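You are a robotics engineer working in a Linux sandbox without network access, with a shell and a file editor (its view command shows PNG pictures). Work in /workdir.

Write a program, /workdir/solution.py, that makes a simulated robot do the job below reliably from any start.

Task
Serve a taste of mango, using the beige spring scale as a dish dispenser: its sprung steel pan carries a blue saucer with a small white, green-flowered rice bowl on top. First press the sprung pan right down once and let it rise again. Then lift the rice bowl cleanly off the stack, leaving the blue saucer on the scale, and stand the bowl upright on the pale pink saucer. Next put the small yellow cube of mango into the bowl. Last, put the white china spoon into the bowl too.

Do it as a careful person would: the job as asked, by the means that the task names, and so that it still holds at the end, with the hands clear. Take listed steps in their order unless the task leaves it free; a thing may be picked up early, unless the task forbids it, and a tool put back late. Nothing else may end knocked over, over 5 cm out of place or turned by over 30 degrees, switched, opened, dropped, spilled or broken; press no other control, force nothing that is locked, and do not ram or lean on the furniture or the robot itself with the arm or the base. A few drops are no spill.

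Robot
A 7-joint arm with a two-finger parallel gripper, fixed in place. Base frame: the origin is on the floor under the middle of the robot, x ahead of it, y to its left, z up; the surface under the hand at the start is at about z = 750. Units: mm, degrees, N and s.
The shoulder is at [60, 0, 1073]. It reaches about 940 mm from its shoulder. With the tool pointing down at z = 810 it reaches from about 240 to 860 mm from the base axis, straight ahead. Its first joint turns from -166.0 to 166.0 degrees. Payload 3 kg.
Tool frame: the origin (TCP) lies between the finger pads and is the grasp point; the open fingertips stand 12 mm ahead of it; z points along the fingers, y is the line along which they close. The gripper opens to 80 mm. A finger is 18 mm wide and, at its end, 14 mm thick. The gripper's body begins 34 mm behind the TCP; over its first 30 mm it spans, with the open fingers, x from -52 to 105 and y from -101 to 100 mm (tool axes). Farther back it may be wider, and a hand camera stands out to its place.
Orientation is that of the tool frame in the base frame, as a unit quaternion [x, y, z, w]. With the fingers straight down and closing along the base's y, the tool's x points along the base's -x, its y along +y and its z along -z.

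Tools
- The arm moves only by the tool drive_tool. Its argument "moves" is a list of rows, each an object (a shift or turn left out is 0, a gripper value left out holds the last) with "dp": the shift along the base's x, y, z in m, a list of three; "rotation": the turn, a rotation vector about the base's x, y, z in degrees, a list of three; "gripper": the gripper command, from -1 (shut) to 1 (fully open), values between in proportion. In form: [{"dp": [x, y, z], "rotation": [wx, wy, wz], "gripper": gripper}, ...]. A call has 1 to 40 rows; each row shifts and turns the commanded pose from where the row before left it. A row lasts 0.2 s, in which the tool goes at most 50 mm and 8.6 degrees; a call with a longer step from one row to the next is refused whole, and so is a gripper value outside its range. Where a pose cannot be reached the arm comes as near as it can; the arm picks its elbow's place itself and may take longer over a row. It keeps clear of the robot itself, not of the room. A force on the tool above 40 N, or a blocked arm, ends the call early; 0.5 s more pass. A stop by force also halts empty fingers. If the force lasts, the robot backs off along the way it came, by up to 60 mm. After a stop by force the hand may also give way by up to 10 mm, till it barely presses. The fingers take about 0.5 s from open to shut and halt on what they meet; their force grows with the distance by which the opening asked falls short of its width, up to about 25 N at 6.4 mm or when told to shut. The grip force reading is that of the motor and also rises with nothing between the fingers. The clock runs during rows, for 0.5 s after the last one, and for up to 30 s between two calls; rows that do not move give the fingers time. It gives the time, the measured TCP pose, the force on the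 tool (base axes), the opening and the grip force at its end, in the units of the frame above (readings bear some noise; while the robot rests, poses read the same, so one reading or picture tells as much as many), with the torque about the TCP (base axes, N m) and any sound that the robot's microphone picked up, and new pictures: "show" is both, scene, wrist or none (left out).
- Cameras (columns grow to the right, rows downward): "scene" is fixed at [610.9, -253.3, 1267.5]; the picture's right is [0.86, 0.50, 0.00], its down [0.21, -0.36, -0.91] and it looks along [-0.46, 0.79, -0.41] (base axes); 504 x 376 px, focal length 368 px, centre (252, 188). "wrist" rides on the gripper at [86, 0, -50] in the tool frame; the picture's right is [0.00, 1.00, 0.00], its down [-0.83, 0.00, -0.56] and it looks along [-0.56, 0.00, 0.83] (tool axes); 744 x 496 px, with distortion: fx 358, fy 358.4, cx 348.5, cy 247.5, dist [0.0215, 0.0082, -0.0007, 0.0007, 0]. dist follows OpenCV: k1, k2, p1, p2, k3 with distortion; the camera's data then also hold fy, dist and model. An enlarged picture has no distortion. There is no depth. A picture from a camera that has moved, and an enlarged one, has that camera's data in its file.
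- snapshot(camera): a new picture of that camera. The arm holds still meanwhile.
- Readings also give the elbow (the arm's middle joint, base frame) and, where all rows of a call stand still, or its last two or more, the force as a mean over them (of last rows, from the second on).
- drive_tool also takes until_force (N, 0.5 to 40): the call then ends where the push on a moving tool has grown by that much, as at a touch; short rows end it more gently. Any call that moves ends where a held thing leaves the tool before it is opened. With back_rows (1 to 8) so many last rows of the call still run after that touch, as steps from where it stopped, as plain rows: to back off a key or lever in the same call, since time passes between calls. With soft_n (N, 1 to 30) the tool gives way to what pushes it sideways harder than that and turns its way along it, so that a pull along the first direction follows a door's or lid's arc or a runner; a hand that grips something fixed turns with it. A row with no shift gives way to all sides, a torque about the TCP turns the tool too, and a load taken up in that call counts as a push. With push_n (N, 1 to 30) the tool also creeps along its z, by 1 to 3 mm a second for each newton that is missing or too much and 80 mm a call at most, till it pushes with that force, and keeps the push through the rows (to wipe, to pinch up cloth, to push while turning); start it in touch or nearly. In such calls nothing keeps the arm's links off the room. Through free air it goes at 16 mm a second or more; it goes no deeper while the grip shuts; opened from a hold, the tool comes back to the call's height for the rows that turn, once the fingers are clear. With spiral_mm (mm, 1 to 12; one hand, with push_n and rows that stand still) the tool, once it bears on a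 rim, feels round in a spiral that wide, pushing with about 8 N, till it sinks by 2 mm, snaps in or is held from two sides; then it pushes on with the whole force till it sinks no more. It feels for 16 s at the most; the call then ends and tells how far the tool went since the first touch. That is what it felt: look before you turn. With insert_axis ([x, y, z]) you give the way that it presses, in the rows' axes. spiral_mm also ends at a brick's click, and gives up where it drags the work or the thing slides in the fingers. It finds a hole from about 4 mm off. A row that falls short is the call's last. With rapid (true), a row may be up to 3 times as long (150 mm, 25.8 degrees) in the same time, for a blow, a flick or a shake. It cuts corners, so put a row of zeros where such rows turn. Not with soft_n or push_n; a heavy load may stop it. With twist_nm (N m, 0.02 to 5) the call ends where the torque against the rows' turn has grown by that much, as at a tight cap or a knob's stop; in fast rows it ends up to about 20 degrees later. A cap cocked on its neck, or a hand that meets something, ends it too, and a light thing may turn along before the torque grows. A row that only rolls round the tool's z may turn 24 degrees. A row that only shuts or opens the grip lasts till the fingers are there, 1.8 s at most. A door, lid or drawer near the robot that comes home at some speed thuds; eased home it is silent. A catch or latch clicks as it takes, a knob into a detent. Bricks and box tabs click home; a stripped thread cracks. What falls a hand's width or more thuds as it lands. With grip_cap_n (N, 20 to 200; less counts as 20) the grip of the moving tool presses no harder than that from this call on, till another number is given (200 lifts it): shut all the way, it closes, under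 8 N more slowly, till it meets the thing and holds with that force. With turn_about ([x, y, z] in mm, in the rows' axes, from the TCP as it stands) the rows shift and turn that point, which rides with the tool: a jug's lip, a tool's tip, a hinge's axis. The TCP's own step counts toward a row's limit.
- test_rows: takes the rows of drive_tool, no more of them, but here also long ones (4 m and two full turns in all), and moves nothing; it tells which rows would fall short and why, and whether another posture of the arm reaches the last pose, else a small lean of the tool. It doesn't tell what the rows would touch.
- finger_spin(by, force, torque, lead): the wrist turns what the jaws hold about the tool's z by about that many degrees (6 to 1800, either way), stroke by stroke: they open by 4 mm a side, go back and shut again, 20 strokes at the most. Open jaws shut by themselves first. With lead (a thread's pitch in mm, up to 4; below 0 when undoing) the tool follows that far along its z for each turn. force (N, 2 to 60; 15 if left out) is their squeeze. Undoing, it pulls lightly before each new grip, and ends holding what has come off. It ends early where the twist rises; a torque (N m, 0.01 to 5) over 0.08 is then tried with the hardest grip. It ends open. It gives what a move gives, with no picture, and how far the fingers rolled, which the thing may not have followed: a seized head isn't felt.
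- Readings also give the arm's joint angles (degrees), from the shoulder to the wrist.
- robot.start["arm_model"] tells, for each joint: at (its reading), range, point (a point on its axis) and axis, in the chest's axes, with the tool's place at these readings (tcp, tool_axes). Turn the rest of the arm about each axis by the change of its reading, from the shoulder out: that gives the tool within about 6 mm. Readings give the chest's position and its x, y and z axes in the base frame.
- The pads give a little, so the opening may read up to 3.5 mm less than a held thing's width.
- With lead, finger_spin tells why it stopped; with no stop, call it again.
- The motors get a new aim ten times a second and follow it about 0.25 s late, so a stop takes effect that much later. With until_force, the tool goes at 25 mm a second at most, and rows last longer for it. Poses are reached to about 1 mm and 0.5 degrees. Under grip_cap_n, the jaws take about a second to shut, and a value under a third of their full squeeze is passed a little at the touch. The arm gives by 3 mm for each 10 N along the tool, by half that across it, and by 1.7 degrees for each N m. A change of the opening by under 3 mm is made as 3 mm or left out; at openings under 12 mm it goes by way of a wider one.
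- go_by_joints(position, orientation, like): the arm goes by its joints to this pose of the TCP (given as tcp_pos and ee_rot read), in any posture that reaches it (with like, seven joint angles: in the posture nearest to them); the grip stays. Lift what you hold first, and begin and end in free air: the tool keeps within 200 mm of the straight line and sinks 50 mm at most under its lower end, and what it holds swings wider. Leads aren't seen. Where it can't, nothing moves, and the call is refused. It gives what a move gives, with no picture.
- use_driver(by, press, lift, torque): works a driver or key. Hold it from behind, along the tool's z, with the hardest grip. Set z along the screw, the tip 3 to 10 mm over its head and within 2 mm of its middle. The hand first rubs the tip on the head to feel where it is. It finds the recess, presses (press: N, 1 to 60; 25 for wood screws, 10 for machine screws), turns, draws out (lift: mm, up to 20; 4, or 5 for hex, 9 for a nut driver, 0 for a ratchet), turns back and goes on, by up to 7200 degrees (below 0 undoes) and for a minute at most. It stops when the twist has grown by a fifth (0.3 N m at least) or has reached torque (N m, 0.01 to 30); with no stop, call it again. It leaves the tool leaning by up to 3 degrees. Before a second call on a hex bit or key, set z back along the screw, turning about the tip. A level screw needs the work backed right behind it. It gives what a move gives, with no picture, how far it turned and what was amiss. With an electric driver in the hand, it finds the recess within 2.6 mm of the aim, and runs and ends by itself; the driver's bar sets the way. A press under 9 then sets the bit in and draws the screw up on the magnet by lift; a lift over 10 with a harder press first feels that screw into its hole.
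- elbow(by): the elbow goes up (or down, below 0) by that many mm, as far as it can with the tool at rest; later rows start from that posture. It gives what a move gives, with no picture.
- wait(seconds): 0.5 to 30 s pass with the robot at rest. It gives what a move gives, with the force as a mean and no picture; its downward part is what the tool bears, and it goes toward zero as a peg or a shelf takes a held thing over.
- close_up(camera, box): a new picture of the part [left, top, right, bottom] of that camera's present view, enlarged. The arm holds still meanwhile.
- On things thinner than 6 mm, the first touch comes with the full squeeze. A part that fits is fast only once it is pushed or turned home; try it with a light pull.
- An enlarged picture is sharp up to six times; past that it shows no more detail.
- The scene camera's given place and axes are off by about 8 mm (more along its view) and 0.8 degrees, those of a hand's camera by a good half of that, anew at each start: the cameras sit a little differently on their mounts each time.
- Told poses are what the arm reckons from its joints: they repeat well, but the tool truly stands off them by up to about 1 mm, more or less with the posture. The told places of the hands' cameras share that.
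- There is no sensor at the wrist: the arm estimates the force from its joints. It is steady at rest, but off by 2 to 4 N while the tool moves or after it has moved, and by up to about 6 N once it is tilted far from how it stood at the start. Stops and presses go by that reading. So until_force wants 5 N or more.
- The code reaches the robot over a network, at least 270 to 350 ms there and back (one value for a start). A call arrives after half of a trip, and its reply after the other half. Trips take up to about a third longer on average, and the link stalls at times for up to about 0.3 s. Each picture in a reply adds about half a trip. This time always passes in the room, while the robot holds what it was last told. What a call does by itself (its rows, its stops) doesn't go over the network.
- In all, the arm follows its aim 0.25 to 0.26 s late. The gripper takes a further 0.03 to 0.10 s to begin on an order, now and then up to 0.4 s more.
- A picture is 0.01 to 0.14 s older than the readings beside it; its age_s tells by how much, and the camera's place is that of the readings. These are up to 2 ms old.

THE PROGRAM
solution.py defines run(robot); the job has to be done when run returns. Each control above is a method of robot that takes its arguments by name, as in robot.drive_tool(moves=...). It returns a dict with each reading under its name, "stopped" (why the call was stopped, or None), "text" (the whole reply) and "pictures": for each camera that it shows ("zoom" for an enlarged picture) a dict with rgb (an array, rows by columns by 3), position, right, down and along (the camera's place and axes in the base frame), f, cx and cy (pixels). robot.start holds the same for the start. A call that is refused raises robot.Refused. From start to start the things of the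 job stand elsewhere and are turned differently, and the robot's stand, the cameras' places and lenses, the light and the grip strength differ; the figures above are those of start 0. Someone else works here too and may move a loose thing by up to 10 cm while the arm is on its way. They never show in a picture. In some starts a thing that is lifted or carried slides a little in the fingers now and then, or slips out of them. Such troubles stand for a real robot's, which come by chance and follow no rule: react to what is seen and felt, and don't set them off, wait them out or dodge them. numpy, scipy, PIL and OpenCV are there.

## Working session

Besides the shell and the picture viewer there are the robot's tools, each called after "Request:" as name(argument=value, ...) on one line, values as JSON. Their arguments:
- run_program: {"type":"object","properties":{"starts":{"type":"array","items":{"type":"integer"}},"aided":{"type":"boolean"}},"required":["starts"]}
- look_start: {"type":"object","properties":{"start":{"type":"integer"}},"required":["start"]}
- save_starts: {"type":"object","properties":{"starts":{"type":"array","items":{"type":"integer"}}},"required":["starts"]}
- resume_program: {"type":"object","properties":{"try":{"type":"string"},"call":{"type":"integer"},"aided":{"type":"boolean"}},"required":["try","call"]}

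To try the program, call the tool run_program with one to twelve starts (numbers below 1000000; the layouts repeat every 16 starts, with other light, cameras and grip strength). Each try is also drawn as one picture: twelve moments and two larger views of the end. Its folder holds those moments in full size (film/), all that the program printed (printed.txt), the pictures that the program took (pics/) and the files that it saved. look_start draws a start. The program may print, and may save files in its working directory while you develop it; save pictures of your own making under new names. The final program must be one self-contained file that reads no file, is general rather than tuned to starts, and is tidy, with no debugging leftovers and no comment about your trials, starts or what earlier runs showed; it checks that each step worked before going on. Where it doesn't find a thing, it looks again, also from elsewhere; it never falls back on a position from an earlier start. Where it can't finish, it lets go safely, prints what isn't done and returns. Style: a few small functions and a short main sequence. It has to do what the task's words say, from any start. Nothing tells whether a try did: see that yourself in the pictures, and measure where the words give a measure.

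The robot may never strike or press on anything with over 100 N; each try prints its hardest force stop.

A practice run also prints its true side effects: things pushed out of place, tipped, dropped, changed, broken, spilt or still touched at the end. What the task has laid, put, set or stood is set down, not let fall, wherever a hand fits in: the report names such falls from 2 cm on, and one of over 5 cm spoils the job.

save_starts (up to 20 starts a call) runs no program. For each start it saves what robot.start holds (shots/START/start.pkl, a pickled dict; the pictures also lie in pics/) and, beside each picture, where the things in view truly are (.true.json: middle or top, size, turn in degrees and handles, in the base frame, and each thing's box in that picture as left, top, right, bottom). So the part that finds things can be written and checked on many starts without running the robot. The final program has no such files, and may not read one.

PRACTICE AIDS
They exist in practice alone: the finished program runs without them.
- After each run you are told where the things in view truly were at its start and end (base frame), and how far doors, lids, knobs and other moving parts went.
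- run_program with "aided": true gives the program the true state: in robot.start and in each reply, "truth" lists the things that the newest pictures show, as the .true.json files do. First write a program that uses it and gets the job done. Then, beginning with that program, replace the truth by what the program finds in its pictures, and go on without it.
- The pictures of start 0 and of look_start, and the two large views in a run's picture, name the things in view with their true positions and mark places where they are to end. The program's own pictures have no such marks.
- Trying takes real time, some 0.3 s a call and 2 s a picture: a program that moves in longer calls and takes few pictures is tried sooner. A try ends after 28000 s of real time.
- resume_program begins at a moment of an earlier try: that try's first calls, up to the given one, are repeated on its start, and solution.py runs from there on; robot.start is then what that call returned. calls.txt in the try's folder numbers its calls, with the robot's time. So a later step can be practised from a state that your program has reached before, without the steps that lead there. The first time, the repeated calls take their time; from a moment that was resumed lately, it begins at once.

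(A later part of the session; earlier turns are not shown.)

View /workdir/v/a.png

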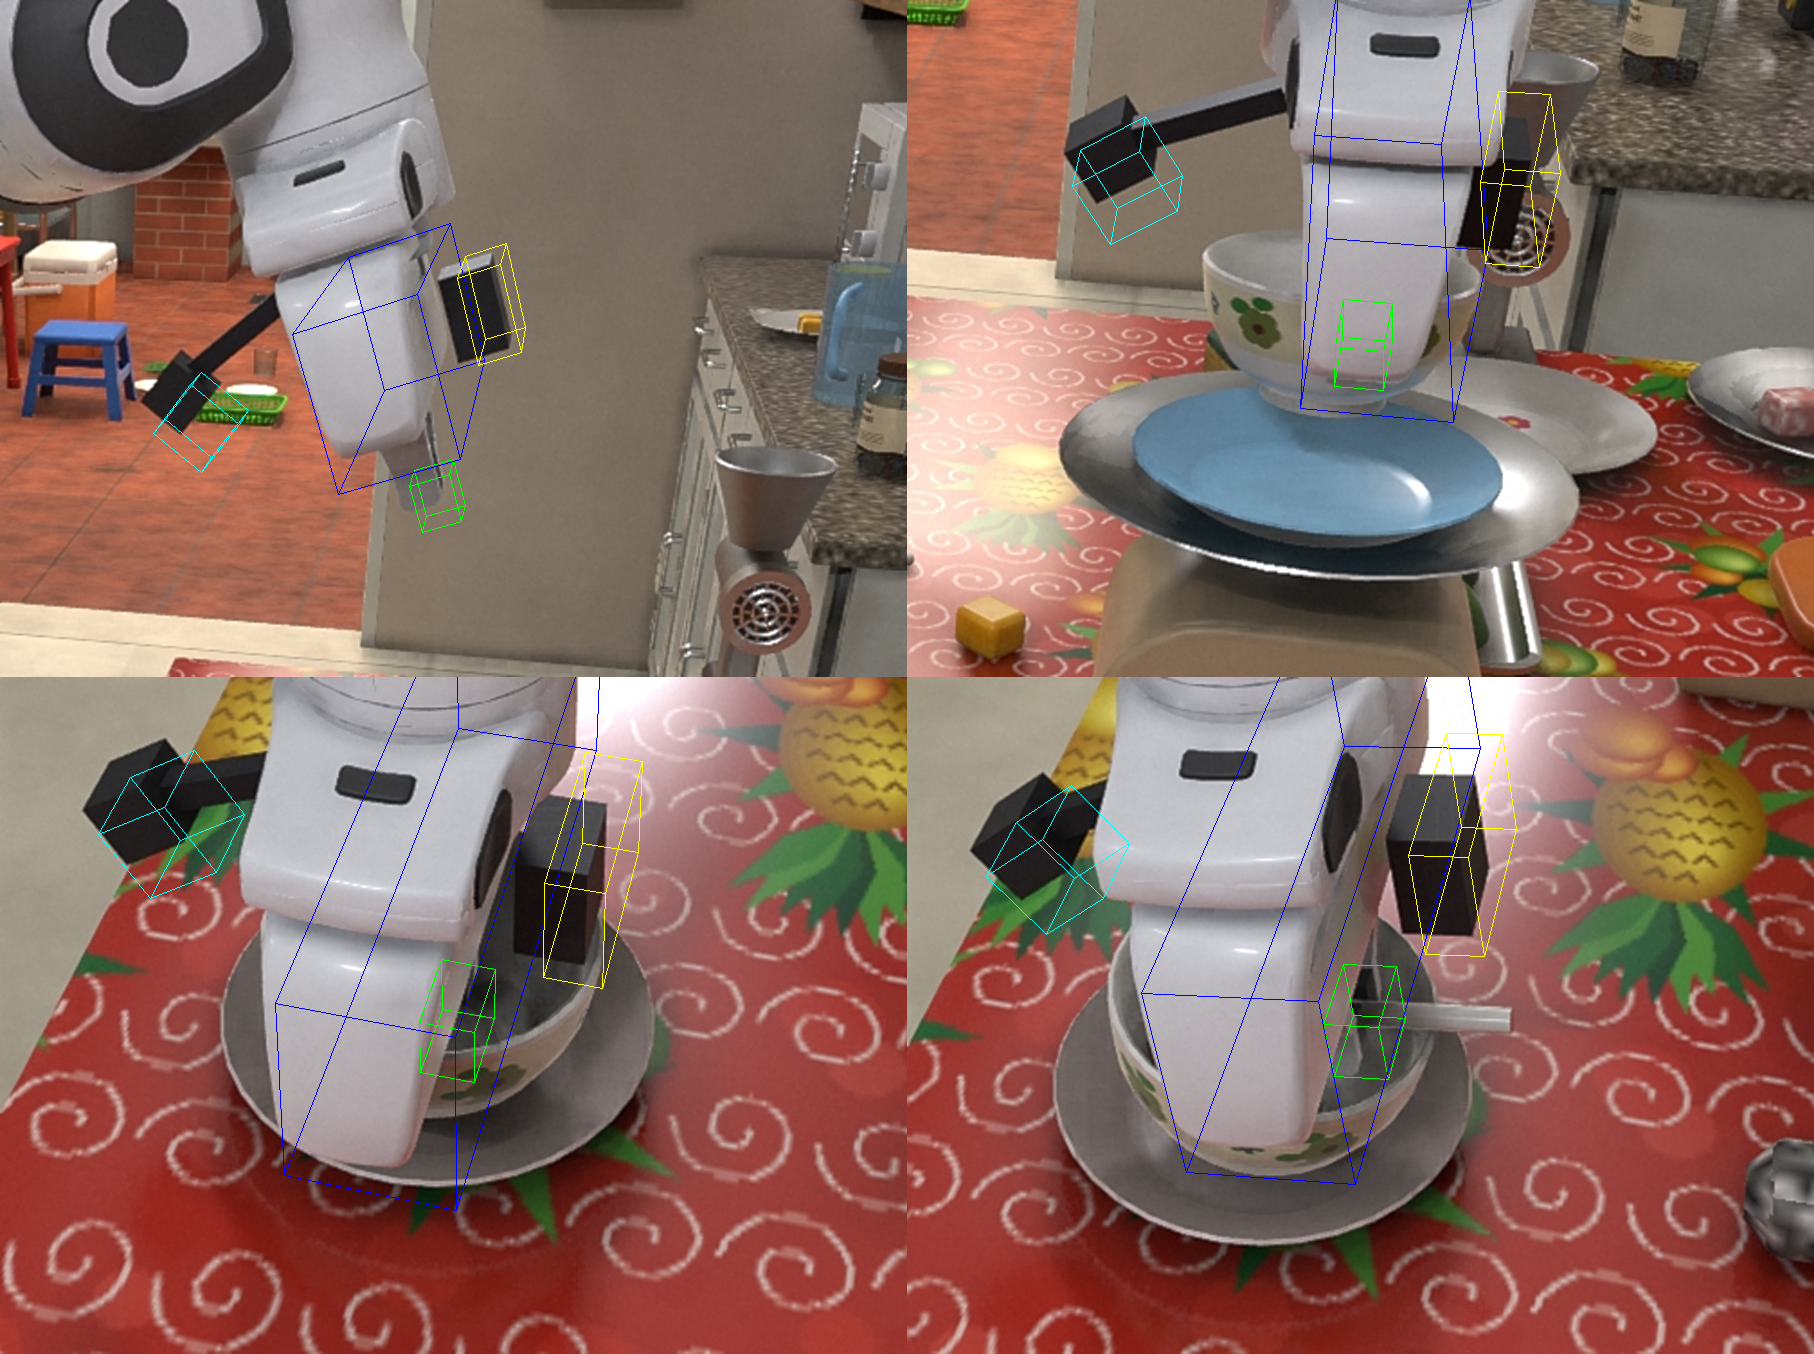

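```bash
cd /workdir; ls; cat build.sh; wc -l src/*; cat src/a_head.py src/b_vision.py
```

```text
build.sh
data
explib.py
final.py
meas.py
meas2.py
pics
runs
shots
show.py
solution.py
src
start0
summ.py
tc.py
tv.py
tv2.py
v
#!/bin/bash
cd /workdir
cat src/[a-e]_*.py > final.py
if [ "$1" = final ]; then cp final.py solution.py; else cat final.py src/z_dev.py > solution.py; fi
python3 -c "import solution"
   92 src/a_head.py
  179 src/b_vision.py
  114 src/c_plan.py
   78 src/d_arm.py
  312 src/e_job.py
   37 src/z_dev.py
  812 total
"""Serve a taste of mango: press the scale's pan, stand the rice bowl on the pink
saucer, then put the mango and the china spoon into it.

Lengths are in mm and angles in degrees. A pose is [x, y, z, yaw, pitch, roll]. A
thing's pose is that of its foot; the hand's is that of the TCP, with the fingers
down and the wrist camera facing along the yaw when pitch and roll are zero.
"""
from collections import namedtuple
from itertools import combinations, product

import cv2
import numpy as np
from scipy import ndimage
from scipy.optimize import least_squares
from scipy.spatial import cKDTree
from scipy.spatial.transform import Rotation

TABLE = 750.0
SHOULDER = np.array([60.0, 0.0, 1073.0])
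UP = np.array([0.0, 0.0, 1.0])
FINGERS_DOWN = Rotation.from_quat([0, 1, 0, 0])
WRIST_MIDDLE, WRIST_SPAN = 55.0, 140.0

SCALE_HALF_WIDTH, SCALE_HEIGHT = 70.0, 170.0
PAN_RADIUS, PAN_HEIGHT, PAN_TRAVEL = 105.0, 212.0, 20.0
BOWL_RADIUS, BOWL_HEIGHT, BOWL_FLOOR = 54.0, 56.0, 4.0
ON_SCALE, ON_SAUCER = TABLE + 201.0, TABLE + 4.0
MANGO_SIZE = (32.0, 28.0, 24.0)


class Unfinished(Exception):
    """A step of the job could not be done."""


# ---------------------------------------------------------------- geometry

def unit(angle):
    angle = np.radians(angle)
    return np.stack([np.cos(angle), np.sin(angle), np.zeros_like(angle)], -1)


def bearing(vector):
    return np.degrees(np.arctan2(vector[..., 1], vector[..., 0]))


def apart(a, b):
    """Horizontal distance."""
    return np.hypot(a[..., 0] - b[..., 0], a[..., 1] - b[..., 1])


def wrap(angle):
    return (angle + 180) % 360 - 180


def pose_at(point, yaw=0.0, pitch=0.0, roll=0.0):
    return np.array([*point[:3], yaw, pitch, roll], float)


def turn_of(poses):
    return Rotation.from_euler("ZYX", poses[..., 3:], degrees=True)


def to_base(poses, points):
    """Points given in a pose's own axes, for one pose or many, in the base frame."""
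    return points @ np.swapaxes(turn_of(poses).as_matrix(), -1, -2) + poses[..., None, :3]


def matrix(poses):
    result = np.zeros(poses.shape[:-1] + (4, 4))
    result[..., :3, :3], result[..., :3, 3], result[..., 3, 3] = turn_of(poses).as_matrix(), poses[..., :3], 1
    return result


def hand_pose(matrices):
    """Poses from matrices, with each yaw counted within the wrist's span of turn."""
    angles = Rotation.from_matrix(matrices[..., :3, :3]).as_euler("ZYX", degrees=True)
    middle = bearing(matrices[..., :3, 3] - SHOULDER) + WRIST_MIDDLE
    angles[..., 0] = middle + wrap(angles[..., 0] - middle)
    return np.concatenate([matrices[..., :3, 3], angles], -1)


def oval(half_length, half_width, height, count):
    return unit(np.arange(count) * 360 / count) * [half_length, half_width, 0] + height * UP


def grid(centre, reach, step):
    """A square grid of points, level with its centre."""
    ticks = np.arange(-reach, reach + step / 2, step)
    x, y = np.meshgrid(ticks, ticks, indexing="ij")
    return np.stack([x, y, np.zeros_like(x)], -1) + centre[:3]


# ---------------------------------------------------------------- pictures

def ramp(value, zero, one):
    return np.clip((value - zero) / (one - zero), 0, 1)


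class View:
    """A picture without distortion, with its camera and its colour maps."""

    def __init__(self, picture, mount=np.zeros(6)):
        self.picture, self.f = picture, picture["f"]
        self.middle = np.array([picture["cx"], picture["cy"]])
        rgb = picture["rgb"]
        if "dist" in picture:
            lens, ideal = (np.array([[self.f, 0, picture["cx"]], [0, fy, picture["cy"]], [0, 0, 1]])
                           for fy in (picture["fy"], self.f))
            maps = cv2.initUndistortRectifyMap(lens, np.array(picture["dist"]), None, ideal, rgb.shape[1::-1], cv2.CV_32FC1)
            rgb = cv2.remap(rgb, *maps, cv2.INTER_LINEAR, borderMode=cv2.BORDER_REPLICATE)
        self.rgb, self.edge_maps = rgb.astype(np.float32), {}
        self.remount(mount)
        hue, saturation, value = cv2.split(cv2.cvtColor(cv2.GaussianBlur(self.rgb, (0, 0), 0.7), cv2.COLOR_RGB2HSV))
        self.hue, self.light = hue, np.percentile(value, 70)
        self.colours = {
            "white": ramp(saturation, 0.42, 0.27) * ramp(value / self.light, 0.45, 0.75),
            "yellow": ramp(abs(hue - 40), 13, 7) * ramp(saturation, 0.45, 0.65),
            "blue": ramp(abs(hue - 203), 35, 20) * ramp(saturation, 0.12, 0.25),
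            "cloth": ramp(saturation, 0.5, 0.6) * ramp(value / self.light, 0.1, 0.25),
        }

    def remount(self, mount):
        """Correct the camera's told place by a shift and a turn in its own axes."""
        axes = np.array([self.picture[key] for key in ("right", "down", "along")])
        self.position = self.picture["position"] + mount[:3] @ axes
        self.axes = Rotation.from_rotvec(mount[3:], degrees=True).as_matrix() @ axes

    def pixels(self, points):
        local = (points - self.position) @ self.axes.T
        return self.middle + self.f * local[..., :2] / np.maximum(local[..., 2:], 1)

    def on_table(self, pixels):
        rays = np.c_[(pixels - self.middle) / self.f, np.ones(len(pixels))] @ self.axes
        return self.position + rays * (TABLE - self.position[2]) / rays[:, 2:]

    def sees(self, points):
        return ((self.pixels(points) > 3) & (self.pixels(points) < np.array(self.rgb.shape[1::-1]) - 4)).all(-1)

    def read(self, image, points):
        """The image's values at a two-dimensional array of points."""
        return cv2.remap(image, self.pixels(points).astype(np.float32), None, cv2.INTER_LINEAR)

    def edges(self, blur):
        """Edge strength against the local contrast, as a vector at twice the edge's angle."""
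        if blur not in self.edge_maps:
            smooth = cv2.GaussianBlur(self.rgb / self.light, (0, 0), blur)
            down, across = np.gradient(smooth * blur, axis=(0, 1))
            xx, yy, xy = (across ** 2).sum(2), (down ** 2).sum(2), (across * down).sum(2)
            contrast = (xx + yy) / 2 + cv2.GaussianBlur(xx + yy, (0, 0), 2.5 * blur) + 0.02 ** 2
            self.edge_maps[blur] = np.dstack([yy - xx, -2 * xy]) / contrast[..., None]
        return self.edge_maps[blur]


def calibrate(views, area):
    """The wrist camera's mounting error, from making the views agree on the cloth."""
    pairs = []
    for a, b in combinations(views, 2):
        first, second = (view.read(view.rgb[..., 1], area).astype(np.uint8) for view in (a, b))
        cloth = [cv2.blur(view.read(view.colours["cloth"], area), (15, 15)) > 0.6 for view in (a, b)]
        start = cv2.goodFeaturesToTrack(first, 400, 0.02, 8, mask=(cloth[0] & cloth[1]).astype(np.uint8))
        if start is None:
            continue
        end, good, _ = cv2.calcOpticalFlowPyrLK(first, second, start, None, winSize=(25, 25), maxLevel=2)
        step = area[1, 1, 0] - area[0, 0, 0]
        spots = [area[0, 0] + step * np.pad(p[good[:, 0] > 0, 0, ::-1], ((0, 0), (0, 1))) for p in (start, end)]
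        pairs.append((a, b, a.pixels(spots[0]), b.pixels(spots[1])))

    def misfit(mount):
        for view in views:
            view.remount(mount)
        gaps = [(a.on_table(p) - b.on_table(q))[:, :2].ravel() for a, b, p, q in pairs]
        return np.concatenate(gaps + [mount / [8, 8, 8, 0.8, 0.8, 0.8]])

    mount = np.zeros(6)
    for tolerance in (3, 0.6):
        mount = least_squares(misfit, mount, loss="cauchy", f_scale=tolerance).x
    misfit(mount)
    return mount


# ---------------------------------------------------------------- finding things

# outline, tangents: its edges; sides: how far they drop on the camera's side;
# core, body: points that show its colour; yaws: the turns to try; least: the lowest match.
Shape = namedtuple("Shape", "outline tangents sides colour core body yaws least")


def shape(lines, colour, core, body=None, yaws=(0,), sides=0.0, least=0.3):
    outline = np.vstack(lines)
    tangents = np.vstack([np.gradient(line, axis=0) for line in lines])
    tangents /= np.linalg.norm(tangents, axis=1, keepdims=True)
    return Shape(outline, tangents, sides, colour, core, core if body is None else body, np.array(yaws), least)


def cube_shape(length, width, height):
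    corners = np.array([[1, 1, 0], [-1, 1, 0], [-1, -1, 0], [1, -1, 0]]) * [length / 2 - 0.4, width / 2 - 0.4, 0]
    top = (height - 2) * UP
    lines = [np.linspace(a, b, 14)[1:-1] + top for a, b in zip(corners, np.roll(corners, -1, 0))]
    body = np.vstack([oval(9, 9, height, 8), corners * 0.7 + top, top])
    return shape(lines, "yellow", oval(7, 7, height, 6), body, range(0, 180, 10), sides=height - 4, least=0.33)


def spoon_shape():
    """The origin lies under the middle of the head, and the handle runs along -x."""
    handle = np.linspace([-40, 0, 11.5], [-96, 0, 4], 12)
    lines = [oval(26.5, 20.7, 11, 32), handle + [0, 3.8, 0], handle - [0, 3.8, 0]]
    return shape(lines, "white", oval(12, 12, 9, 6), np.vstack([oval(19, 14, 9, 10), handle]), range(0, 360, 4), least=0.66)


STACK = shape([oval(PAN_RADIUS, PAN_RADIUS, PAN_HEIGHT, 48), oval(75, 75, 217, 48)], "blue", oval(67, 67, 215, 24), least=0.17)
BOWL = shape([oval(BOWL_RADIUS, BOWL_RADIUS, BOWL_HEIGHT - 1, 64)], "white", oval(44, 44, BOWL_HEIGHT, 16), least=0.42)
SAUCER = shape([oval(69.6, 69.6, 21, 72)], "white", oval(62, 62, 20, 24), least=0.42)
MANGO = cube_shape(*MANGO_SIZE)
SPOON = spoon_shape()


def match(view, thing, poses, detail):
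    """How well the thing shows at each pose, by its edges at this detail and by its colour."""
    points = to_base(poses, thing.outline)
    tangents = to_base(poses, thing.outline + thing.tangents) - points
    facing = (np.cross(tangents, UP) * (view.position - points)).sum(-1) > 0
    points = points - thing.sides * facing[..., None] * UP
    u, v = np.moveaxis(view.pixels(points + tangents) - view.pixels(points), -1, 0)
    size = view.f / np.median(np.linalg.norm(poses[:, :3] - view.position, axis=1))
    edges = view.read(view.edges(max(1, round(detail * size))), points)
    along = (edges[..., 0] * (u * u - v * v) + edges[..., 1] * 2 * u * v) / (u * u + v * v + 1e-9)
    body = to_base(poses, thing.body)
    scores = along.mean(1) * view.read(view.colours[thing.colour], body).mean(1)
    if thing.colour == "yellow":  # printed fruit is shaded, the mango is of one hue
        scores /= 1 + (view.read(view.hue, body).std(1) / 3) ** 2
    return scores


def refine(view, thing, pose, spread):
    """The best pose near this one, and its match; spread tells how free each part of it is."""
    random = np.random.default_rng(0)
    for narrowing in 0.78 ** np.arange(14):
        poses = np.vstack([pose, pose + random.normal(size=(120, 6)) * spread * narrowing])
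        scores = match(view, thing, poses, 1.5 if narrowing > 0.4 else 0.5)
        pose = poses[scores.argmax()]
    return pose, scores.max()


def search(view, thing, centre, reach):
    """Places for the thing, level with the centre and within reach of it, as (pose, match)."""
    spots = grid(centre, reach, 3)
    tint = view.read(view.colours[thing.colour], spots + thing.core.mean(0) * UP)
    around = cv2.blur(tint, (25, 25))
    merit = np.mean([view.read(view.colours[thing.colour], spots + point) for point in thing.core], 0)
    merit = np.where(merit > 0.25, merit - around / 2, 0).ravel()
    best = np.argsort(-merit)[:40000 // len(thing.yaws)]
    spots = spots.reshape(-1, 3)[best[merit[best] > 0]]
    poses = np.zeros((len(spots), len(thing.yaws), 6))
    poses[..., :3], poses[..., 3] = spots[:, None], thing.yaws
    poses = poses.reshape(-1, 6)
    scores = np.concatenate([[]] + [match(view, thing, poses[i:i + 4000], 1.5) for i in range(0, len(poses), 4000)])
    found = []
    while len(found) < 4 and len(scores) and scores.max() > thing.least / 3:
        pose = poses[scores.argmax()]
        found.append(refine(view, thing, pose, [2, 2, 0, 3 * (len(thing.yaws) > 1), 0, 0]))
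        scores[apart(poses, pose) < 20] = 0
    return sorted(found, key=lambda item: -item[1])


def best_place(views, thing, centre, reach, not_at=()):
    """The thing's pose by its best match in these views, or None."""
    found = [(score, pose) for view in views for pose, score in search(view, thing, centre, reach)
             if score > thing.least and all(apart(pose, spot) > 15 for spot in not_at)]
    return max(found, key=lambda item: item[0])[1] if found else None
```

```bash
cd /workdir; cat src/c_plan.py src/d_arm.py
```

```text
# ---------------------------------------------------------------- keeping clear

def columns(spots, heights):
    """Points that fill upright columns standing on the table."""
    return np.vstack([spots[heights >= level] * [1, 1, 0] + (TABLE + level) * UP for level in range(4, 200, 8)])


def bare_cloth(views, points):
    return np.max([view.read(view.colours["cloth"], points) for view in views], 0)


def scale_points(views, stack):
    """The scale's pan and its square body, turned to fit the patch of cloth that it hides."""
    square = grid(np.zeros(3), SCALE_HALF_WIDTH, 7).reshape(-1, 3)
    footprints = to_base(np.array([pose_at(stack, yaw) for yaw in range(0, 90, 2)]), square)
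    footprint = footprints[bare_cloth(views, footprints).mean(1).argmin()]
    pan = [oval(radius, radius, height, 90) + stack[:3]
           for radius, height in ((PAN_RADIUS, PAN_HEIGHT), (90, 204), (70, 196), (75, 219), (40, 200))]
    return np.vstack([columns(footprint, np.full(len(footprint), SCALE_HEIGHT))] + pan)


def clutter_points(views, area, known):
    """Whatever else hides the cloth, as high as the views agree on it; known holds (pose, radius) to leave out."""
    bare = ndimage.binary_opening(ndimage.binary_closing(bare_cloth(views, area) > 0.5, iterations=2), iterations=3)
    table = cv2.fillConvexPoly(np.zeros(bare.shape, np.uint8), cv2.convexHull(cv2.findNonZero(bare.astype(np.uint8))), 1)
    hidden = ndimage.binary_fill_holes(~bare & ndimage.binary_erosion(table, iterations=12))
    for pose, radius in known:
        hidden &= apart(area, pose) > radius
    hidden = ndimage.binary_opening(hidden, iterations=4)
    levels, costs = np.arange(8, 160, 8), []
    for level in levels:
        layer = area + level * UP
        shots = [np.where(view.sees(layer)[..., None], view.read(view.rgb, layer) / view.light, np.nan) for view in views]
        gaps = [cv2.blur(np.nan_to_num(abs(a - b).sum(2), nan=1), (11, 11)) for a, b in combinations(shots, 2)]
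        costs.append(np.min(gaps, 0) + level / 2000)
    heights = ndimage.median_filter(levels[np.argmin(costs, 0)], 9) + 4
    keep = (slice(None, None, 3),) * 2
    return columns(area[keep][hidden[keep]], heights[keep][hidden[keep]])


def balls(xs, ys, zs, radius):
    return np.array([[x, y, z, radius] for x, y, z in product(xs, ys, zs)], float)


# Balls that wrap the hand, in the axes of its pose: body, box, camera, stalk and wrist.
HAND = np.vstack([
    balls([0], np.linspace(-82, 82, 11), [52], 20), balls([0], np.linspace(-76, 76, 8), [76], 28),
    balls([40], [-8, 8], [67, 80], 16), balls([-92], [0], [59], 17), balls([-68], [0], [70], 10),
    balls([-48], [0], [79], 10), balls([0], [-60, 60], [128], 32), balls([0], [0], [125, 165, 205, 250], 48),
])
NO_LOAD = np.zeros((0, 4))
HOVER = 75.0

# Points on the loose things, in their own axes.
BULK = {
    "bowl": np.vstack([oval(radius, radius, height, 48) for radius, height in ((BOWL_RADIUS, BOWL_HEIGHT), (47, 28), (25, 0))]),
    "saucer": oval(70, 70, 22, 60),
    "mango": np.vstack([MANGO.outline, MANGO.outline * [1, 1, 0]]),
    "spoon": SPOON.outline,
}


def forearm_balls(poses):
    """Centres of balls that wrap the forearm, with the elbow up and leaning a little to the right."""
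    def direction(vector):
        return vector / np.linalg.norm(vector, axis=-1, keepdims=True)

    back = turn_of(poses).as_matrix()[..., 2]
    flange, elbow = poses[:, :3] + 207 * back, SHOULDER + 200 * UP
    for _ in range(3):
        left = direction(np.cross(elbow - flange, back))
        wrist = flange + 88 * np.cross(back, left)
        line, span = direction(wrist - SHOULDER), np.linalg.norm(wrist - SHOULDER, axis=1, keepdims=True)
        along = np.minimum((span ** 2 + 327 ** 2 - 393 ** 2) / (2 * span), 327)
        right = direction(np.cross(line, UP))
        elbow = SHOULDER + along * line + np.sqrt(327 ** 2 - along ** 2) * (0.95 * np.cross(right, line) + 0.3 * right)
    return np.stack([wrist + up * direction(elbow - wrist) + side * left
                     for up, side in ((0, 0), (0, 70), (80, 70), (160, 50), (220, 0), (300, 0))], 1)


def clearance(obstacles, poses, opening, load):
    """The gap between the arm, with the balls of its load, and the nearest obstacle, for each pose."""
    fingers = balls([0], [-opening / 2 - 7, opening / 2 + 7], [-5, 8, 22], 4)
    parts = np.vstack([HAND, fingers, load])
    centres = np.concatenate([to_base(poses, parts[:, :3]), forearm_balls(poses)], 1)
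    radii = np.r_[parts[:, 3], [56] * 6]
    gaps = obstacles.query(centres, distance_upper_bound=100)[0] - radii
    over_table = centres[:, :len(HAND), 2] - HAND[:, 3] - TABLE
    return np.minimum(gaps.min(1), over_table.min(1) + 6)


def spaced(path, step, turn):
    """The path's poses after the first, at most step and turn apart, with a pause at each corner."""
    poses = []
    for a, b in zip(path, path[1:]):
        count = int(np.ceil(max(np.linalg.norm(b[:3] - a[:3]) / step, abs(b[3:] - a[3:]).sum() / turn)))
        if count:
            poses += [*np.linspace(a, b, count + 1)[1:], b]
    return np.array(poses[:-1] or path[-1:])


def routes(start, end, stack):
    """Ways between two poses, the short and low ones first: straight, round the scale or over it."""
    def outside(pose, berth):
        return pose + pose_at(max(0, berth - apart(pose, stack)) * unit(bearing(pose - stack)))

    for height, berth in product((0, TABLE + 160, TABLE + 340), (0, 220, 280, 340)):
        first, last = outside(start, berth), outside(end, berth)
        between = [outside(pose, berth) for pose in np.linspace(first, last, 5)] if berth else [first.copy(), last.copy()]
        for pose in between:
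            pose[2] = max(start[2], end[2], height)
        yield [start, first, *between, last, end]


# ---------------------------------------------------------------- the arm and its surroundings

def rows_for(poses):
    turns = turn_of(poses[1:]) * turn_of(poses[:-1]).inv()
    return [{"dp": (shift / 1000).tolist(), "rotation": turn.tolist()}
            for shift, turn in zip(np.diff(poses[:, :3], axis=0), turns.as_rotvec(degrees=True))]


class Arm:
    """The robot, with what it knows of its camera, its load and the things around it."""

    def __init__(self, robot):
        self.robot, self.reading, self.mount = robot, robot.start, np.zeros(6)
        self.fixed, self.places, self.mistaken = np.zeros((0, 3)), {}, []
        self.load, self.taken_at = NO_LOAD, None

    @property
    def pose(self):
        frame = np.eye(4)
        frame[:3, :3] = (Rotation.from_quat(self.reading["ee_rot"]) * FINGERS_DOWN.inv()).as_matrix()
        frame[:3, 3] = self.reading["tcp_pos"]
        return hand_pose(frame)

    def look(self):
        return View(self.robot.snapshot(camera="wrist")["pictures"]["wrist"], self.mount)

    def grip(self, opening):
        rows = [{"gripper": float(np.clip(opening / 40 - 1, -1, 1))}, {}, {}]
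        self.reading = self.robot.drive_tool(moves=rows)

    def holds(self):
        return self.reading["finger_gap"] > 1.2 and self.reading["gripper_force"] > 1.2

    def follow(self, path, step=30, **options):
        """Go through these poses; False if something stopped the hand."""
        rows = rows_for(np.vstack([self.pose, spaced([self.pose, *path], step, 7.5)]))
        for first in range(0, len(rows), 40):
            self.reading = self.robot.drive_tool(moves=rows[first:first + 40], **options)
            if self.reading["stopped"]:
                return False
        return True

    def shift(self, height, step=10, **options):
        return self.follow([self.pose + pose_at(height * UP)], step, **options)

    def obstacles(self, without=None):
        things = [to_base(pose, BULK[name]) for name, pose in self.places.items() if name in BULK and name != without]
        return cKDTree(np.vstack([self.fixed] + things))

    def route(self, end):
        """The first way to this pose that keeps clear, or else the clearest."""
        obstacles, opening, ranked = self.obstacles(), self.reading["finger_gap"], []
        enough = min(25, clearance(obstacles, np.array([self.pose, end]), opening, self.load).min() - 2)
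        for path in routes(self.pose, end, self.places["stack"]):
            gap = clearance(obstacles, spaced(path, 20, 10), opening, self.load).min()
            ranked.append((min(gap, enough), path))
            if gap >= enough:
                break
        return max(ranked, key=lambda item: item[0])[1]

    def travel(self, end):
        return self.follow(self.route(end)[1:], 25 if len(self.load) else 40)

    def choose(self, goals, hovers, costs, opening, without=None):
        """Of these poses for the hand, the clearest and handiest that the arm reaches: (hover, goal)."""
        off_middle = abs(goals[:, 3] - bearing(goals - SHOULDER) - WRIST_MIDDLE)
        obstacles = self.obstacles(without)
        gaps = np.min([clearance(obstacles, poses, opening, NO_LOAD) for poses in np.linspace(goals, hovers, 3)], 0)
        turning = abs(goals[:, 3:] - self.pose[3:]).sum(1)
        merits = np.minimum(gaps, 22) - costs - turning / 60 - 2 * (turning > 8) - ramp(off_middle, 100, 140) * 3
        usable = [i for i in np.argsort(-merits) if gaps[i] > -3 and off_middle[i] < WRIST_SPAN]
        for i in usable[:12]:
            trial = self.robot.test_rows(moves=rows_for(np.array([*self.route(hovers[i]), goals[i]])))
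            if "would fall short" not in trial:
                return hovers[i], goals[i]
        raise Unfinished("the hand has no clear way to it")
```

```bash
cd /workdir; cat src/e_job.py src/z_dev.py; cat tc.py
```

```text
# ---------------------------------------------------------------- looking round

SHAPES = {"bowl": BOWL, "saucer": SAUCER, "mango": MANGO, "spoon": SPOON}

# Viewpoints as (bearing from the scale's, distance from the base, yaw from the scale's bearing, pitch).
VIEWPOINTS = ((-32, 560, 12, 15), (-4, 480, -30, 10), (8, 620, 85, 15), (30, 560, -10, 15))
VIEW_HEIGHT = TABLE + 440


def viewpoints(stack):
    return [pose_at(distance * unit(bearing(stack) + side) + VIEW_HEIGHT * UP, bearing(stack) + yaw, pitch)
            for side, distance, yaw, pitch in VIEWPOINTS]


def work_area(stack):
    """The middle of the part of the table between the scale and the robot, and its reach."""
    return stack[:3] - 160 * unit(bearing(stack)), 560


def find_scale(arm):
    """Look for the pan with the blue saucer, first where the start's pictures suggest it."""
    everywhere = TABLE * UP, 950
    hint = best_place([View(picture) for picture in arm.robot.start["pictures"].values()],
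                      STACK._replace(least=0.08), *everywhere)
    sweep = bearing(arm.pose) + np.array([0, -30, 30, -60, 60, -90, 90])
    for angle in ([] if hint is None else [bearing(hint)]) + [*sweep[abs(sweep) < 130]]:
        arm.follow([pose_at(570 * unit(angle) + (VIEW_HEIGHT + 40) * UP, angle)], 40)
        view = arm.look()
        stack = best_place([view], STACK, *everywhere)
        if stack is not None:
            return stack, view
    raise Unfinished("the scale was not found")


def survey(arm):
    """Calibrate the wrist camera and map the scale, the things of the job and all else."""
    stack, view = find_scale(arm)
    views = [view]
    for pose in viewpoints(stack):
        arm.follow([pose], 40)
        views.append(arm.look())
    middle, reach = work_area(stack)
    arm.mount = calibrate(views, grid(middle, reach, 1.5))
    stack = best_place(views, STACK, stack, 45)
    if stack is None:
        raise Unfinished("the scale was not found again")
    found = {name: best_place(views, SHAPES[name], middle, reach) for name in ("saucer", "mango", "spoon")}
    found.update(stack=stack, bowl=pose_at([*stack[:2], ON_SCALE]))
    arm.places = {name: pose for name, pose in found.items() if pose is not None}
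    known = [(arm.places[name], radius) for name, radius in (("stack", 125), ("saucer", 85), ("spoon", 36)) if name in arm.places]
    arm.fixed = np.vstack([scale_points(views, stack), clutter_points(views, grid(middle, reach, 2), known)])


def locate(arm, name):
    """Search for a thing from every viewpoint, and once more from higher up."""
    stack = arm.places["stack"]
    regions = [work_area(stack)] + [(pose_at([*stack[:2], ON_SCALE]), 60)] * (name == "bowl")
    for offset in ([0, 0, 0, 0, 0, 0], [-30, -30, 50, 20, -8, 0]):
        views = []
        for pose in viewpoints(stack):
            arm.travel(pose + offset)
            views.append(arm.look())
        for centre, reach in regions:
            place = best_place(views, SHAPES[name], centre, reach, [spot for thing, spot in arm.mistaken if thing == name])
            if place is not None:
                arm.places[name] = place
                return
    raise Unfinished(f"the {name} was not found")


def line_up(arm, name, plan):
    """Hover by a thing until a fresh picture confirms the plan for it: (hover, goal), or None on losing the load."""
    view = None
    for _ in range(8):
        if name not in arm.places:
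            locate(arm, name)
            view = None
        hover, goal = plan(arm.places[name], view)
        if view and np.linalg.norm(hover[:3] - arm.pose[:3]) < 12 and abs(hover[3:] - arm.pose[3:]).sum() < 12:
            return hover, goal
        arrived = arm.travel(hover)
        if len(arm.load) and not arm.holds():
            return None
        view = arm.look() if arrived else None
        if view:
            expected = arm.places.pop(name)
            seen = best_place([view], SHAPES[name], expected, 120)
            if seen is None:
                arm.mistaken.append((name, expected))
            else:
                arm.places[name] = seen
    raise Unfinished(f"the hand could not be lined up with the {name}")


# ---------------------------------------------------------------- the steps

def press_pan(arm):
    """Press the pan's rim with shut fingers until it stops, and let it rise."""
    stack = arm.places["stack"]
    heading = bearing(stack)
    touch = pose_at(stack[:3] - 96 * unit(heading) + (PAN_HEIGHT + 17) * UP, heading, -20)
    arm.grip(0)
    if not (arm.travel(touch + pose_at(80 * UP)) and arm.follow([touch + pose_at(8 * UP)], 10, until_force=8)):
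        raise Unfinished("the way to the pan is blocked")
    slack = arm.reading["ft_force"][2]
    arm.follow([touch - pose_at(15 * UP)], 3)
    heights = [arm.pose[2]]
    while len(heights) < 14 and arm.reading["ft_force"][2] - slack < 30:
        arm.shift(-1.5)
        heights.append(arm.pose[2])
        print("press", round(touch[2] - heights[-1], 1), arm.reading["ft_force"][2] - slack)
        if len(heights) > 2 and heights[-3] - heights[-1] < 1.2 and touch[2] - heights[-1] > PAN_TRAVEL - 3:
            break
    pushed = arm.reading["ft_force"][2] - slack
    arm.follow([touch + pose_at(10 * UP)], 4)
    arm.follow([touch + pose_at(90 * UP)])
    if pushed < 8 or touch[2] - min(heights) < PAN_TRAVEL - 4:
        raise Unfinished("the pan did not go right down")


def bowl_grasps():
    """One finger in and one out of the rim, leaning with the wall."""
    return [(pose_at(47.5 * unit(yaw - 90 * side) + 44 * UP, yaw, 0, 15 * side), 0)
            for yaw, side in product(range(0, 360, 12), (1, -1))]


def mango_grasps():
    """Across two faces if there is room, leaning or a little askew if there is not."""
    return [(pose_at(shift * unit(face + skew) + 19 * UP, face + skew, pitch),
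             abs(skew) / 3 + abs(pitch) / 6 + abs(shift) / 2 + face % 180 / 90)
            for face, skew, pitch, shift in product((0, 90, 180, 270), (0, -12, 12, -24, 24),
                                                    (0, -10, -18, -25, 10, 20, 30, 45), (0, -6, 6))]


def spoon_grasps():
    """On the handle near the head, best with half the lean that it will have in the bowl."""
    return [(pose_at([-along, 0, 15.5 + abs(roll) / 6], yaw, pitch, roll),
             abs(pitch + 10 * np.cos(np.radians(yaw))) / 6 + abs(roll) / 3 + (along - 44) / 3)
            for along, yaw, pitch, roll in product((44, 54), (0, 180), range(-20, 41, 10), (0, -10, 10, -20, 20))]


def bowl_goals(saucer, hold):
    """Upright in the middle of the saucer."""
    feet = np.array([pose_at([*saucer[:2], ON_SAUCER], yaw) for yaw in range(0, 360, 12)])
    return hand_pose(matrix(feet) @ hold), 0


def mango_goals(bowl, hold):
    """Just over the bowl's floor, with the fingers straight down."""
    ahead = np.linalg.solve(hold, [0, 0, MANGO_SIZE[2] / 2, 1])[0]
    hands = [pose_at(bowl[:3] - ahead * unit(yaw) + (BOWL_FLOOR + 22) * UP, yaw) for yaw in range(0, 360, 12)]
    return hand_pose(matrix(np.array(hands))), 0


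def spoon_goals(bowl, hold):
    """The head down over the mango and the handle over the rim."""
    options = list(product(range(0, 360, 12), ((20, 30), (10, 41))))
    heads = np.array([pose_at(bowl[:3] + 11 * unit(yaw) + height * UP, yaw, pitch) for yaw, (pitch, height) in options])
    return hand_pose(matrix(heads) @ hold), (20 - heads[:, 4]) / 2


def bowl_served(arm, view):
    saucer = best_place([view], SAUCER._replace(least=0.25), arm.places["saucer"], 24)
    return saucer is not None and apart(saucer, arm.places["bowl"]) < 14


def mango_served(arm, view):
    inside = arm.places["bowl"][:3] + (BOWL_FLOOR + 20) * UP + np.array([oval(r, r, 0, 12) for r in (5, 12, 19)])
    return view.read(view.colours["yellow"], inside).mean() > 0.25


def spoon_served(arm, view):
    pose, score = refine(view, SPOON, arm.places["spoon"], [5, 5, 3, 6, 3, 5])
    print("spoon served", pose, score)
    return score > 0.3 and apart(pose, arm.places["bowl"]) < 35


# opening: for the approach; leaning: approached along the fingers; play: how it may slide in them;
# sink: how far past its goal it is lowered to feel its support; slack: how far the fingers open to let go.
Item = namedtuple("Item", "name target grasps goals served opening leaning play sink slack")
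SERVE_BOWL = Item("bowl", "saucer", bowl_grasps, bowl_goals, bowl_served, 34, False, [4, 4, 2, 0, 2, 2], 6, 22)
SERVE_MANGO = Item("mango", "bowl", mango_grasps, mango_goals, mango_served, 48, True, None, 0, 6)
SERVE_SPOON = Item("spoon", "bowl", spoon_grasps, spoon_goals, spoon_served, 26, True, [3, 3, 2, 2, 4, 5], 3, 12)


def squeeze_lightly(arm):
    """Narrow the grip by small steps until the soft mango just presses back."""
    for opening in np.arange(40, 18, -3.1):
        arm.grip(opening)
        if arm.reading["gripper_force"] > 0.8:
            break
    if arm.reading["gripper_force"] < 3:
        arm.grip(opening + 4)
        arm.grip(opening - 1.3)


def pick(arm, item):
    """Grasp and lift the item; gives the hand's frame in the item's, or None."""
    grasps, costs = map(np.array, zip(*item.grasps()))

    def plan(place, view):
        goals = hand_pose(matrix(place) @ matrix(grasps))
        back = turn_of(goals).apply(UP) if item.leaning else UP[None]
        return arm.choose(goals, goals + np.pad(HOVER * back, ((0, 0), (0, 3))), costs, item.opening, item.name)

    arm.grip(item.opening)
    hover, goal = line_up(arm, item.name, plan)
    arm.follow([hover])
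    if not arm.follow([goal], 5, until_force=7) and np.linalg.norm(arm.pose[:3] - goal[:3]) > 4:
        arm.follow([hover], 10)
        return None
    squeeze_lightly(arm) if item is SERVE_MANGO else arm.grip(0)
    place = arm.places[item.name]
    hold = np.linalg.inv(matrix(place)) @ matrix(arm.pose)
    if arm.holds():
        arm.follow([hover], 8)
    if not arm.holds():
        arm.grip(item.opening)
        arm.follow([hover], 10)
        return None
    bulk = to_base(hand_pose(np.linalg.inv(hold)), BULK[item.name][::5])
    arm.load, arm.taken_at = np.pad(bulk, ((0, 0), (0, 1))), (hover, goal)
    del arm.places[item.name]
    return hold


def let_go(arm, slack):
    arm.grip(arm.reading["finger_gap"] + slack)
    arm.load = NO_LOAD
    arm.shift(HOVER)


def put(arm, item, hold):
    """Carry the item to its target and set it down there; False if it was lost on the way."""
    def plan(target, view):
        nonlocal hold
        if view and item.play:
            held = hand_pose(matrix(arm.pose) @ np.linalg.inv(hold))
            pose, score = refine(view, SHAPES[item.name], held, item.play)
            print("held", pose - held, score)
            if score > 0.35:
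                hold = np.linalg.inv(matrix(pose)) @ matrix(arm.pose)
        goals, costs = item.goals(target, hold)
        return arm.choose(goals, goals + pose_at(HOVER * UP), costs, arm.reading["finger_gap"],
                          item.target if item is SERVE_MANGO else None)

    for _ in range(3):
        lined_up = line_up(arm, item.target, plan)
        if lined_up is None:
            return False
        hover, goal = lined_up
        arm.follow([hover])
        if arm.follow([goal + pose_at(14 * UP)], 5, until_force=6):
            arm.follow([goal - pose_at(item.sink * UP)], 2, until_force=5)
        if arm.pose[2] - goal[2] < 14 or not arm.holds():
            arm.places[item.name] = hand_pose(matrix(arm.pose) @ np.linalg.inv(hold))
            let_go(arm, item.slack)
            return True
        arm.follow([hover], 10)
    raise Unfinished(f"the {item.name} could not be set down")


def is_served(arm, item):
    """Look at the bowl where it now stands and tell whether the item has ended up right."""
    view = arm.look()
    bowl = best_place([view], BOWL, pose_at([*arm.places["bowl"][:2], ON_SAUCER]), 60)
    if bowl is None:
        return False
    arm.places["bowl"] = bowl
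    return item.served(arm, view)


def serve(arm, item):
    for _ in range(6):
        hold = pick(arm, item)
        if hold is None:
            continue
        if put(arm, item, hold) and is_served(arm, item):
            return
        arm.load = NO_LOAD
        arm.places.pop(item.name, None)
    raise Unfinished(f"the {item.name} kept going astray")


def withdraw(arm):
    """Put back whatever is still held, and take the hand clear."""
    if len(arm.load) and arm.holds():
        hover, goal = arm.taken_at
        arm.travel(hover)
        arm.follow([goal], 4, until_force=6)
        let_go(arm, 15)
    if "stack" in arm.places:
        arm.travel(viewpoints(arm.places["stack"])[1])


def run(robot):
    arm = Arm(robot)
    steps = [
        ("look over the table", survey),
        ("press the pan down", press_pan),
        ("stand the bowl on the pink saucer", lambda arm: serve(arm, SERVE_BOWL)),
        ("put the mango into the bowl", lambda arm: serve(arm, SERVE_MANGO)),
        ("put the spoon into the bowl", lambda arm: serve(arm, SERVE_SPOON)),
    ]
    try:
        while steps:
            steps[0][1](arm)
            steps.pop(0)
        print("Done: the bowl stands on the pink saucer with the mango and the spoon in it.")
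    except (Unfinished, robot.Refused) as trouble:
        print(f"Stopped, as {trouble}. Not done: {'; '.join(name for name, _ in steps)}.")
    withdraw(arm)


# ---- development logging
import pickle, time
np.set_printoptions(precision=1, suppress=True, linewidth=200)
LOG = []
def _wrap(owner, name, show):
    fn = getattr(owner, name) if owner else globals()[name]
    def inner(*a, **k):
        r = fn(*a, **k); m = show(r, *a, **k)
        if m: OUT.append(m)
        return r
    setattr(owner, name, inner) if owner else globals().__setitem__(name, inner)
OUT = []
_print = print
def print(*a):
    OUT.append(' '.join(map(str, a)))
    if str(a[0]).startswith(('Done', 'Stopped')): _print(*a)
_names = {id(v.outline): k for k, v in dict(SHAPES, stack=STACK).items()}
def _look(r, arm):
    p = dict(r.picture); p['rgb'] = cv2.imencode('.jpg', p['rgb'][..., ::-1], [1, 97])[1]
    LOG.append((len(LOG), arm.pose, p, arm.mount.copy())); return f'look #{len(LOG) - 1}'
_wrap(Arm, 'look', _look)
_wrap(Arm, 'follow', lambda r, arm, path, *a, **k: f"t{arm.reading['clock']} go({len(path)}) {path[-1]} err {(arm.pose - path[-1])[:3]} F {arm.reading['ft_force']} gap {arm.reading['finger_gap']} {arm.reading['gripper_force']} q {np.round(arm.reading['joint angles']).astype(int)} {arm.reading['stopped'] or ''} " + ' '.join(l for l in arm.reading['text'].splitlines() if l.startswith(('sound', 'out of', 'heard', 'micro'))))
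_wrap(Arm, 'grip', lambda r, arm, o: f"grip {o:.1f}: {arm.reading['finger_gap']} {arm.reading['gripper_force']}")
_wrap(Arm, 'choose', lambda r, arm, g, h, c, o, w=None: f"choose {r[1]} gap {clearance(arm.obstacles(w), r[1][None], o, NO_LOAD)}")
_wrap(None, 'search', lambda r, v, th, c, reach: f"  search {_names[id(th.outline)]}: " + '; '.join(f'{p[:4]} {s:.2f}' for p, s in r[:2]))
_wrap(None, 'survey', lambda r, arm: f"SURVEY {arm.mount} {arm.places}")
for _n in ('pick', 'put', 'is_served'):
    _wrap(None, _n, lambda r, arm, item, *a, _n=_n: f"== {_n} {item.name}: {r is not None and r is not False and bool(np.any(r))}")
_wrap(None, 'locate', lambda r, arm, name: f"== located {name} {arm.places[name]}")
_run = run
def run(robot):
    try: _run(robot)
    finally:
        pickle.dump(LOG, open('log.pkl', 'wb')); open('out.txt', 'w').write('\n'.join(OUT) + '\n')
        _print([o for o in OUT if o.startswith('==') and 'True' not in o])
import pickle,time,sys
from final import *
from tv import truth
np.set_printoptions(precision=1,suppress=True,linewidth=200)
def hmap(P,mid,reach):
    im=np.zeros((int(reach)+1,int(reach)+1),np.uint8)
    for p in P[np.argsort(P[:,2])]:
        i,j=((p[:2]-mid[:2]+reach)/2).astype(int); im[max(i-2,0):i+2,max(j-2,0):j+2]=min(255,(p[2]-TABLE)*1.2+20)
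    return im
def picture(views,P,mid,reach):
    v=views[-1]; area=grid(mid,reach,2)
    base=np.max([v.read(v.rgb,area) for v in views[1:3]],0).astype(np.uint8)[...,::-1]//2
    h=hmap(P,mid,reach); col=cv2.applyColorMap(h,cv2.COLORMAP_JET); base[h>0]=col[h>0]; return base
if __name__=='__main__':
  ims=[]
  for s in (28,30,4):
    st,L=pickle.load(open(f'data/survey_{s}.pkl','rb')); T=truth(s); views=[View(l[3]) for l in L]
    mid,reach=work_area(T['stack']); calibrate(views,grid(mid,reach,1.5)); t=time.time()
    P=np.vstack([scale_points(views,T['stack']),clutter_points(views,grid(mid,reach,2),[(T['stack'],125),(T['saucer'],85),(T['spoon'],36)])]); print(len(P),time.time()-t)
    ims.append(picture(views,P,mid,reach))
    class R:
        start=dict(tcp_pos=[300,400,1200],ee_rot=[0,1,0,0],finger_gap=48)
        def test_rows(s,moves): return {}
    arm=Arm(R()); arm.fixed=P; arm.places=dict(T)
    for item in (SERVE_MANGO,SERVE_SPOON):
        grasps,costs=map(np.array,zip(*item.grasps())); goals=hand_pose(matrix(T[item.name])@matrix(grasps)); back=turn_of(goals).apply(UP); t=time.time()
        h,g=arm.choose(goals,goals+np.pad(HOVER*back,((0,0),(0,3))),costs,item.opening,item.name)
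        r=arm.route(h); print(item.name,T[item.name],g,clearance(arm.obstacles(item.name),np.array([g,h]),item.opening,NO_LOAD),len(r),clearance(arm.obstacles(),spaced(r,20,10),48,NO_LOAD).min(),time.time()-t)
  cv2.imwrite('v/a.png',np.hstack(ims))
  print(forearm_balls(np.array([[51,683,766,104,-10,0.],[316.6,419.6,1241.3,0,0,0]]))[:,[0,1,5]])
```

```bash
cd /workdir; sed -i 's/bearing(goals - SHOULDER)/bearing(goals[:, :3] - SHOULDER)/' src/d_arm.py; ./build.sh; python3 tc.py
```

```text
30723 4.102382659912109
mango [301. 658. 750. 146.   0.   0.] [295.4 660.2 769.  158.   45.    0. ] [-2.7 31.4] 9 27.69767182881312 0.23002028465270996
spoon [194.2 738.4 750.  -65.    0.    0. ] [175.6 778.3 768.8 115.  -20.  -20. ] [18.3 80.4] 6 66.27780622200054 0.1089622974395752
27606 4.050121784210205
mango [515. 434. 750.  37.   0.   0.] [515. 434. 769.  37.   0.   0.] [35.2 27.5] 9 27.528623807702736 0.23850369453430176
spoon [218.  632.1 750.   -3.    0.    0. ] [174.  634.4 765.5  -3.    0.    0. ] [ 53.5 128.5] 6 74.94200402827379 0.12967920303344727
29410 4.274520635604858
mango [ 59. 583. 750. -74.   0.   0.] [ 59. 583. 769. 106.   0.   0.] [ 57. 132.] 6 65.23294013690304 0.3115415573120117
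spoon [127.  682.6 750.  179.    0.    0. ] [171.  681.9 765.5  -1.  -10.    0. ] [20.6 75.3] 6 72.37044589363383 0.1260833740234375
[[[  75.6  562.9  954.6]
  [   6.8  550.   955.3]
  [ 118.9  347.7 1159. ]]

 [[ 282.1  338.6 1448.3]
  [ 217.7  366.  1448.3]
  [ 165.9   65.5 1404.7]]]
```

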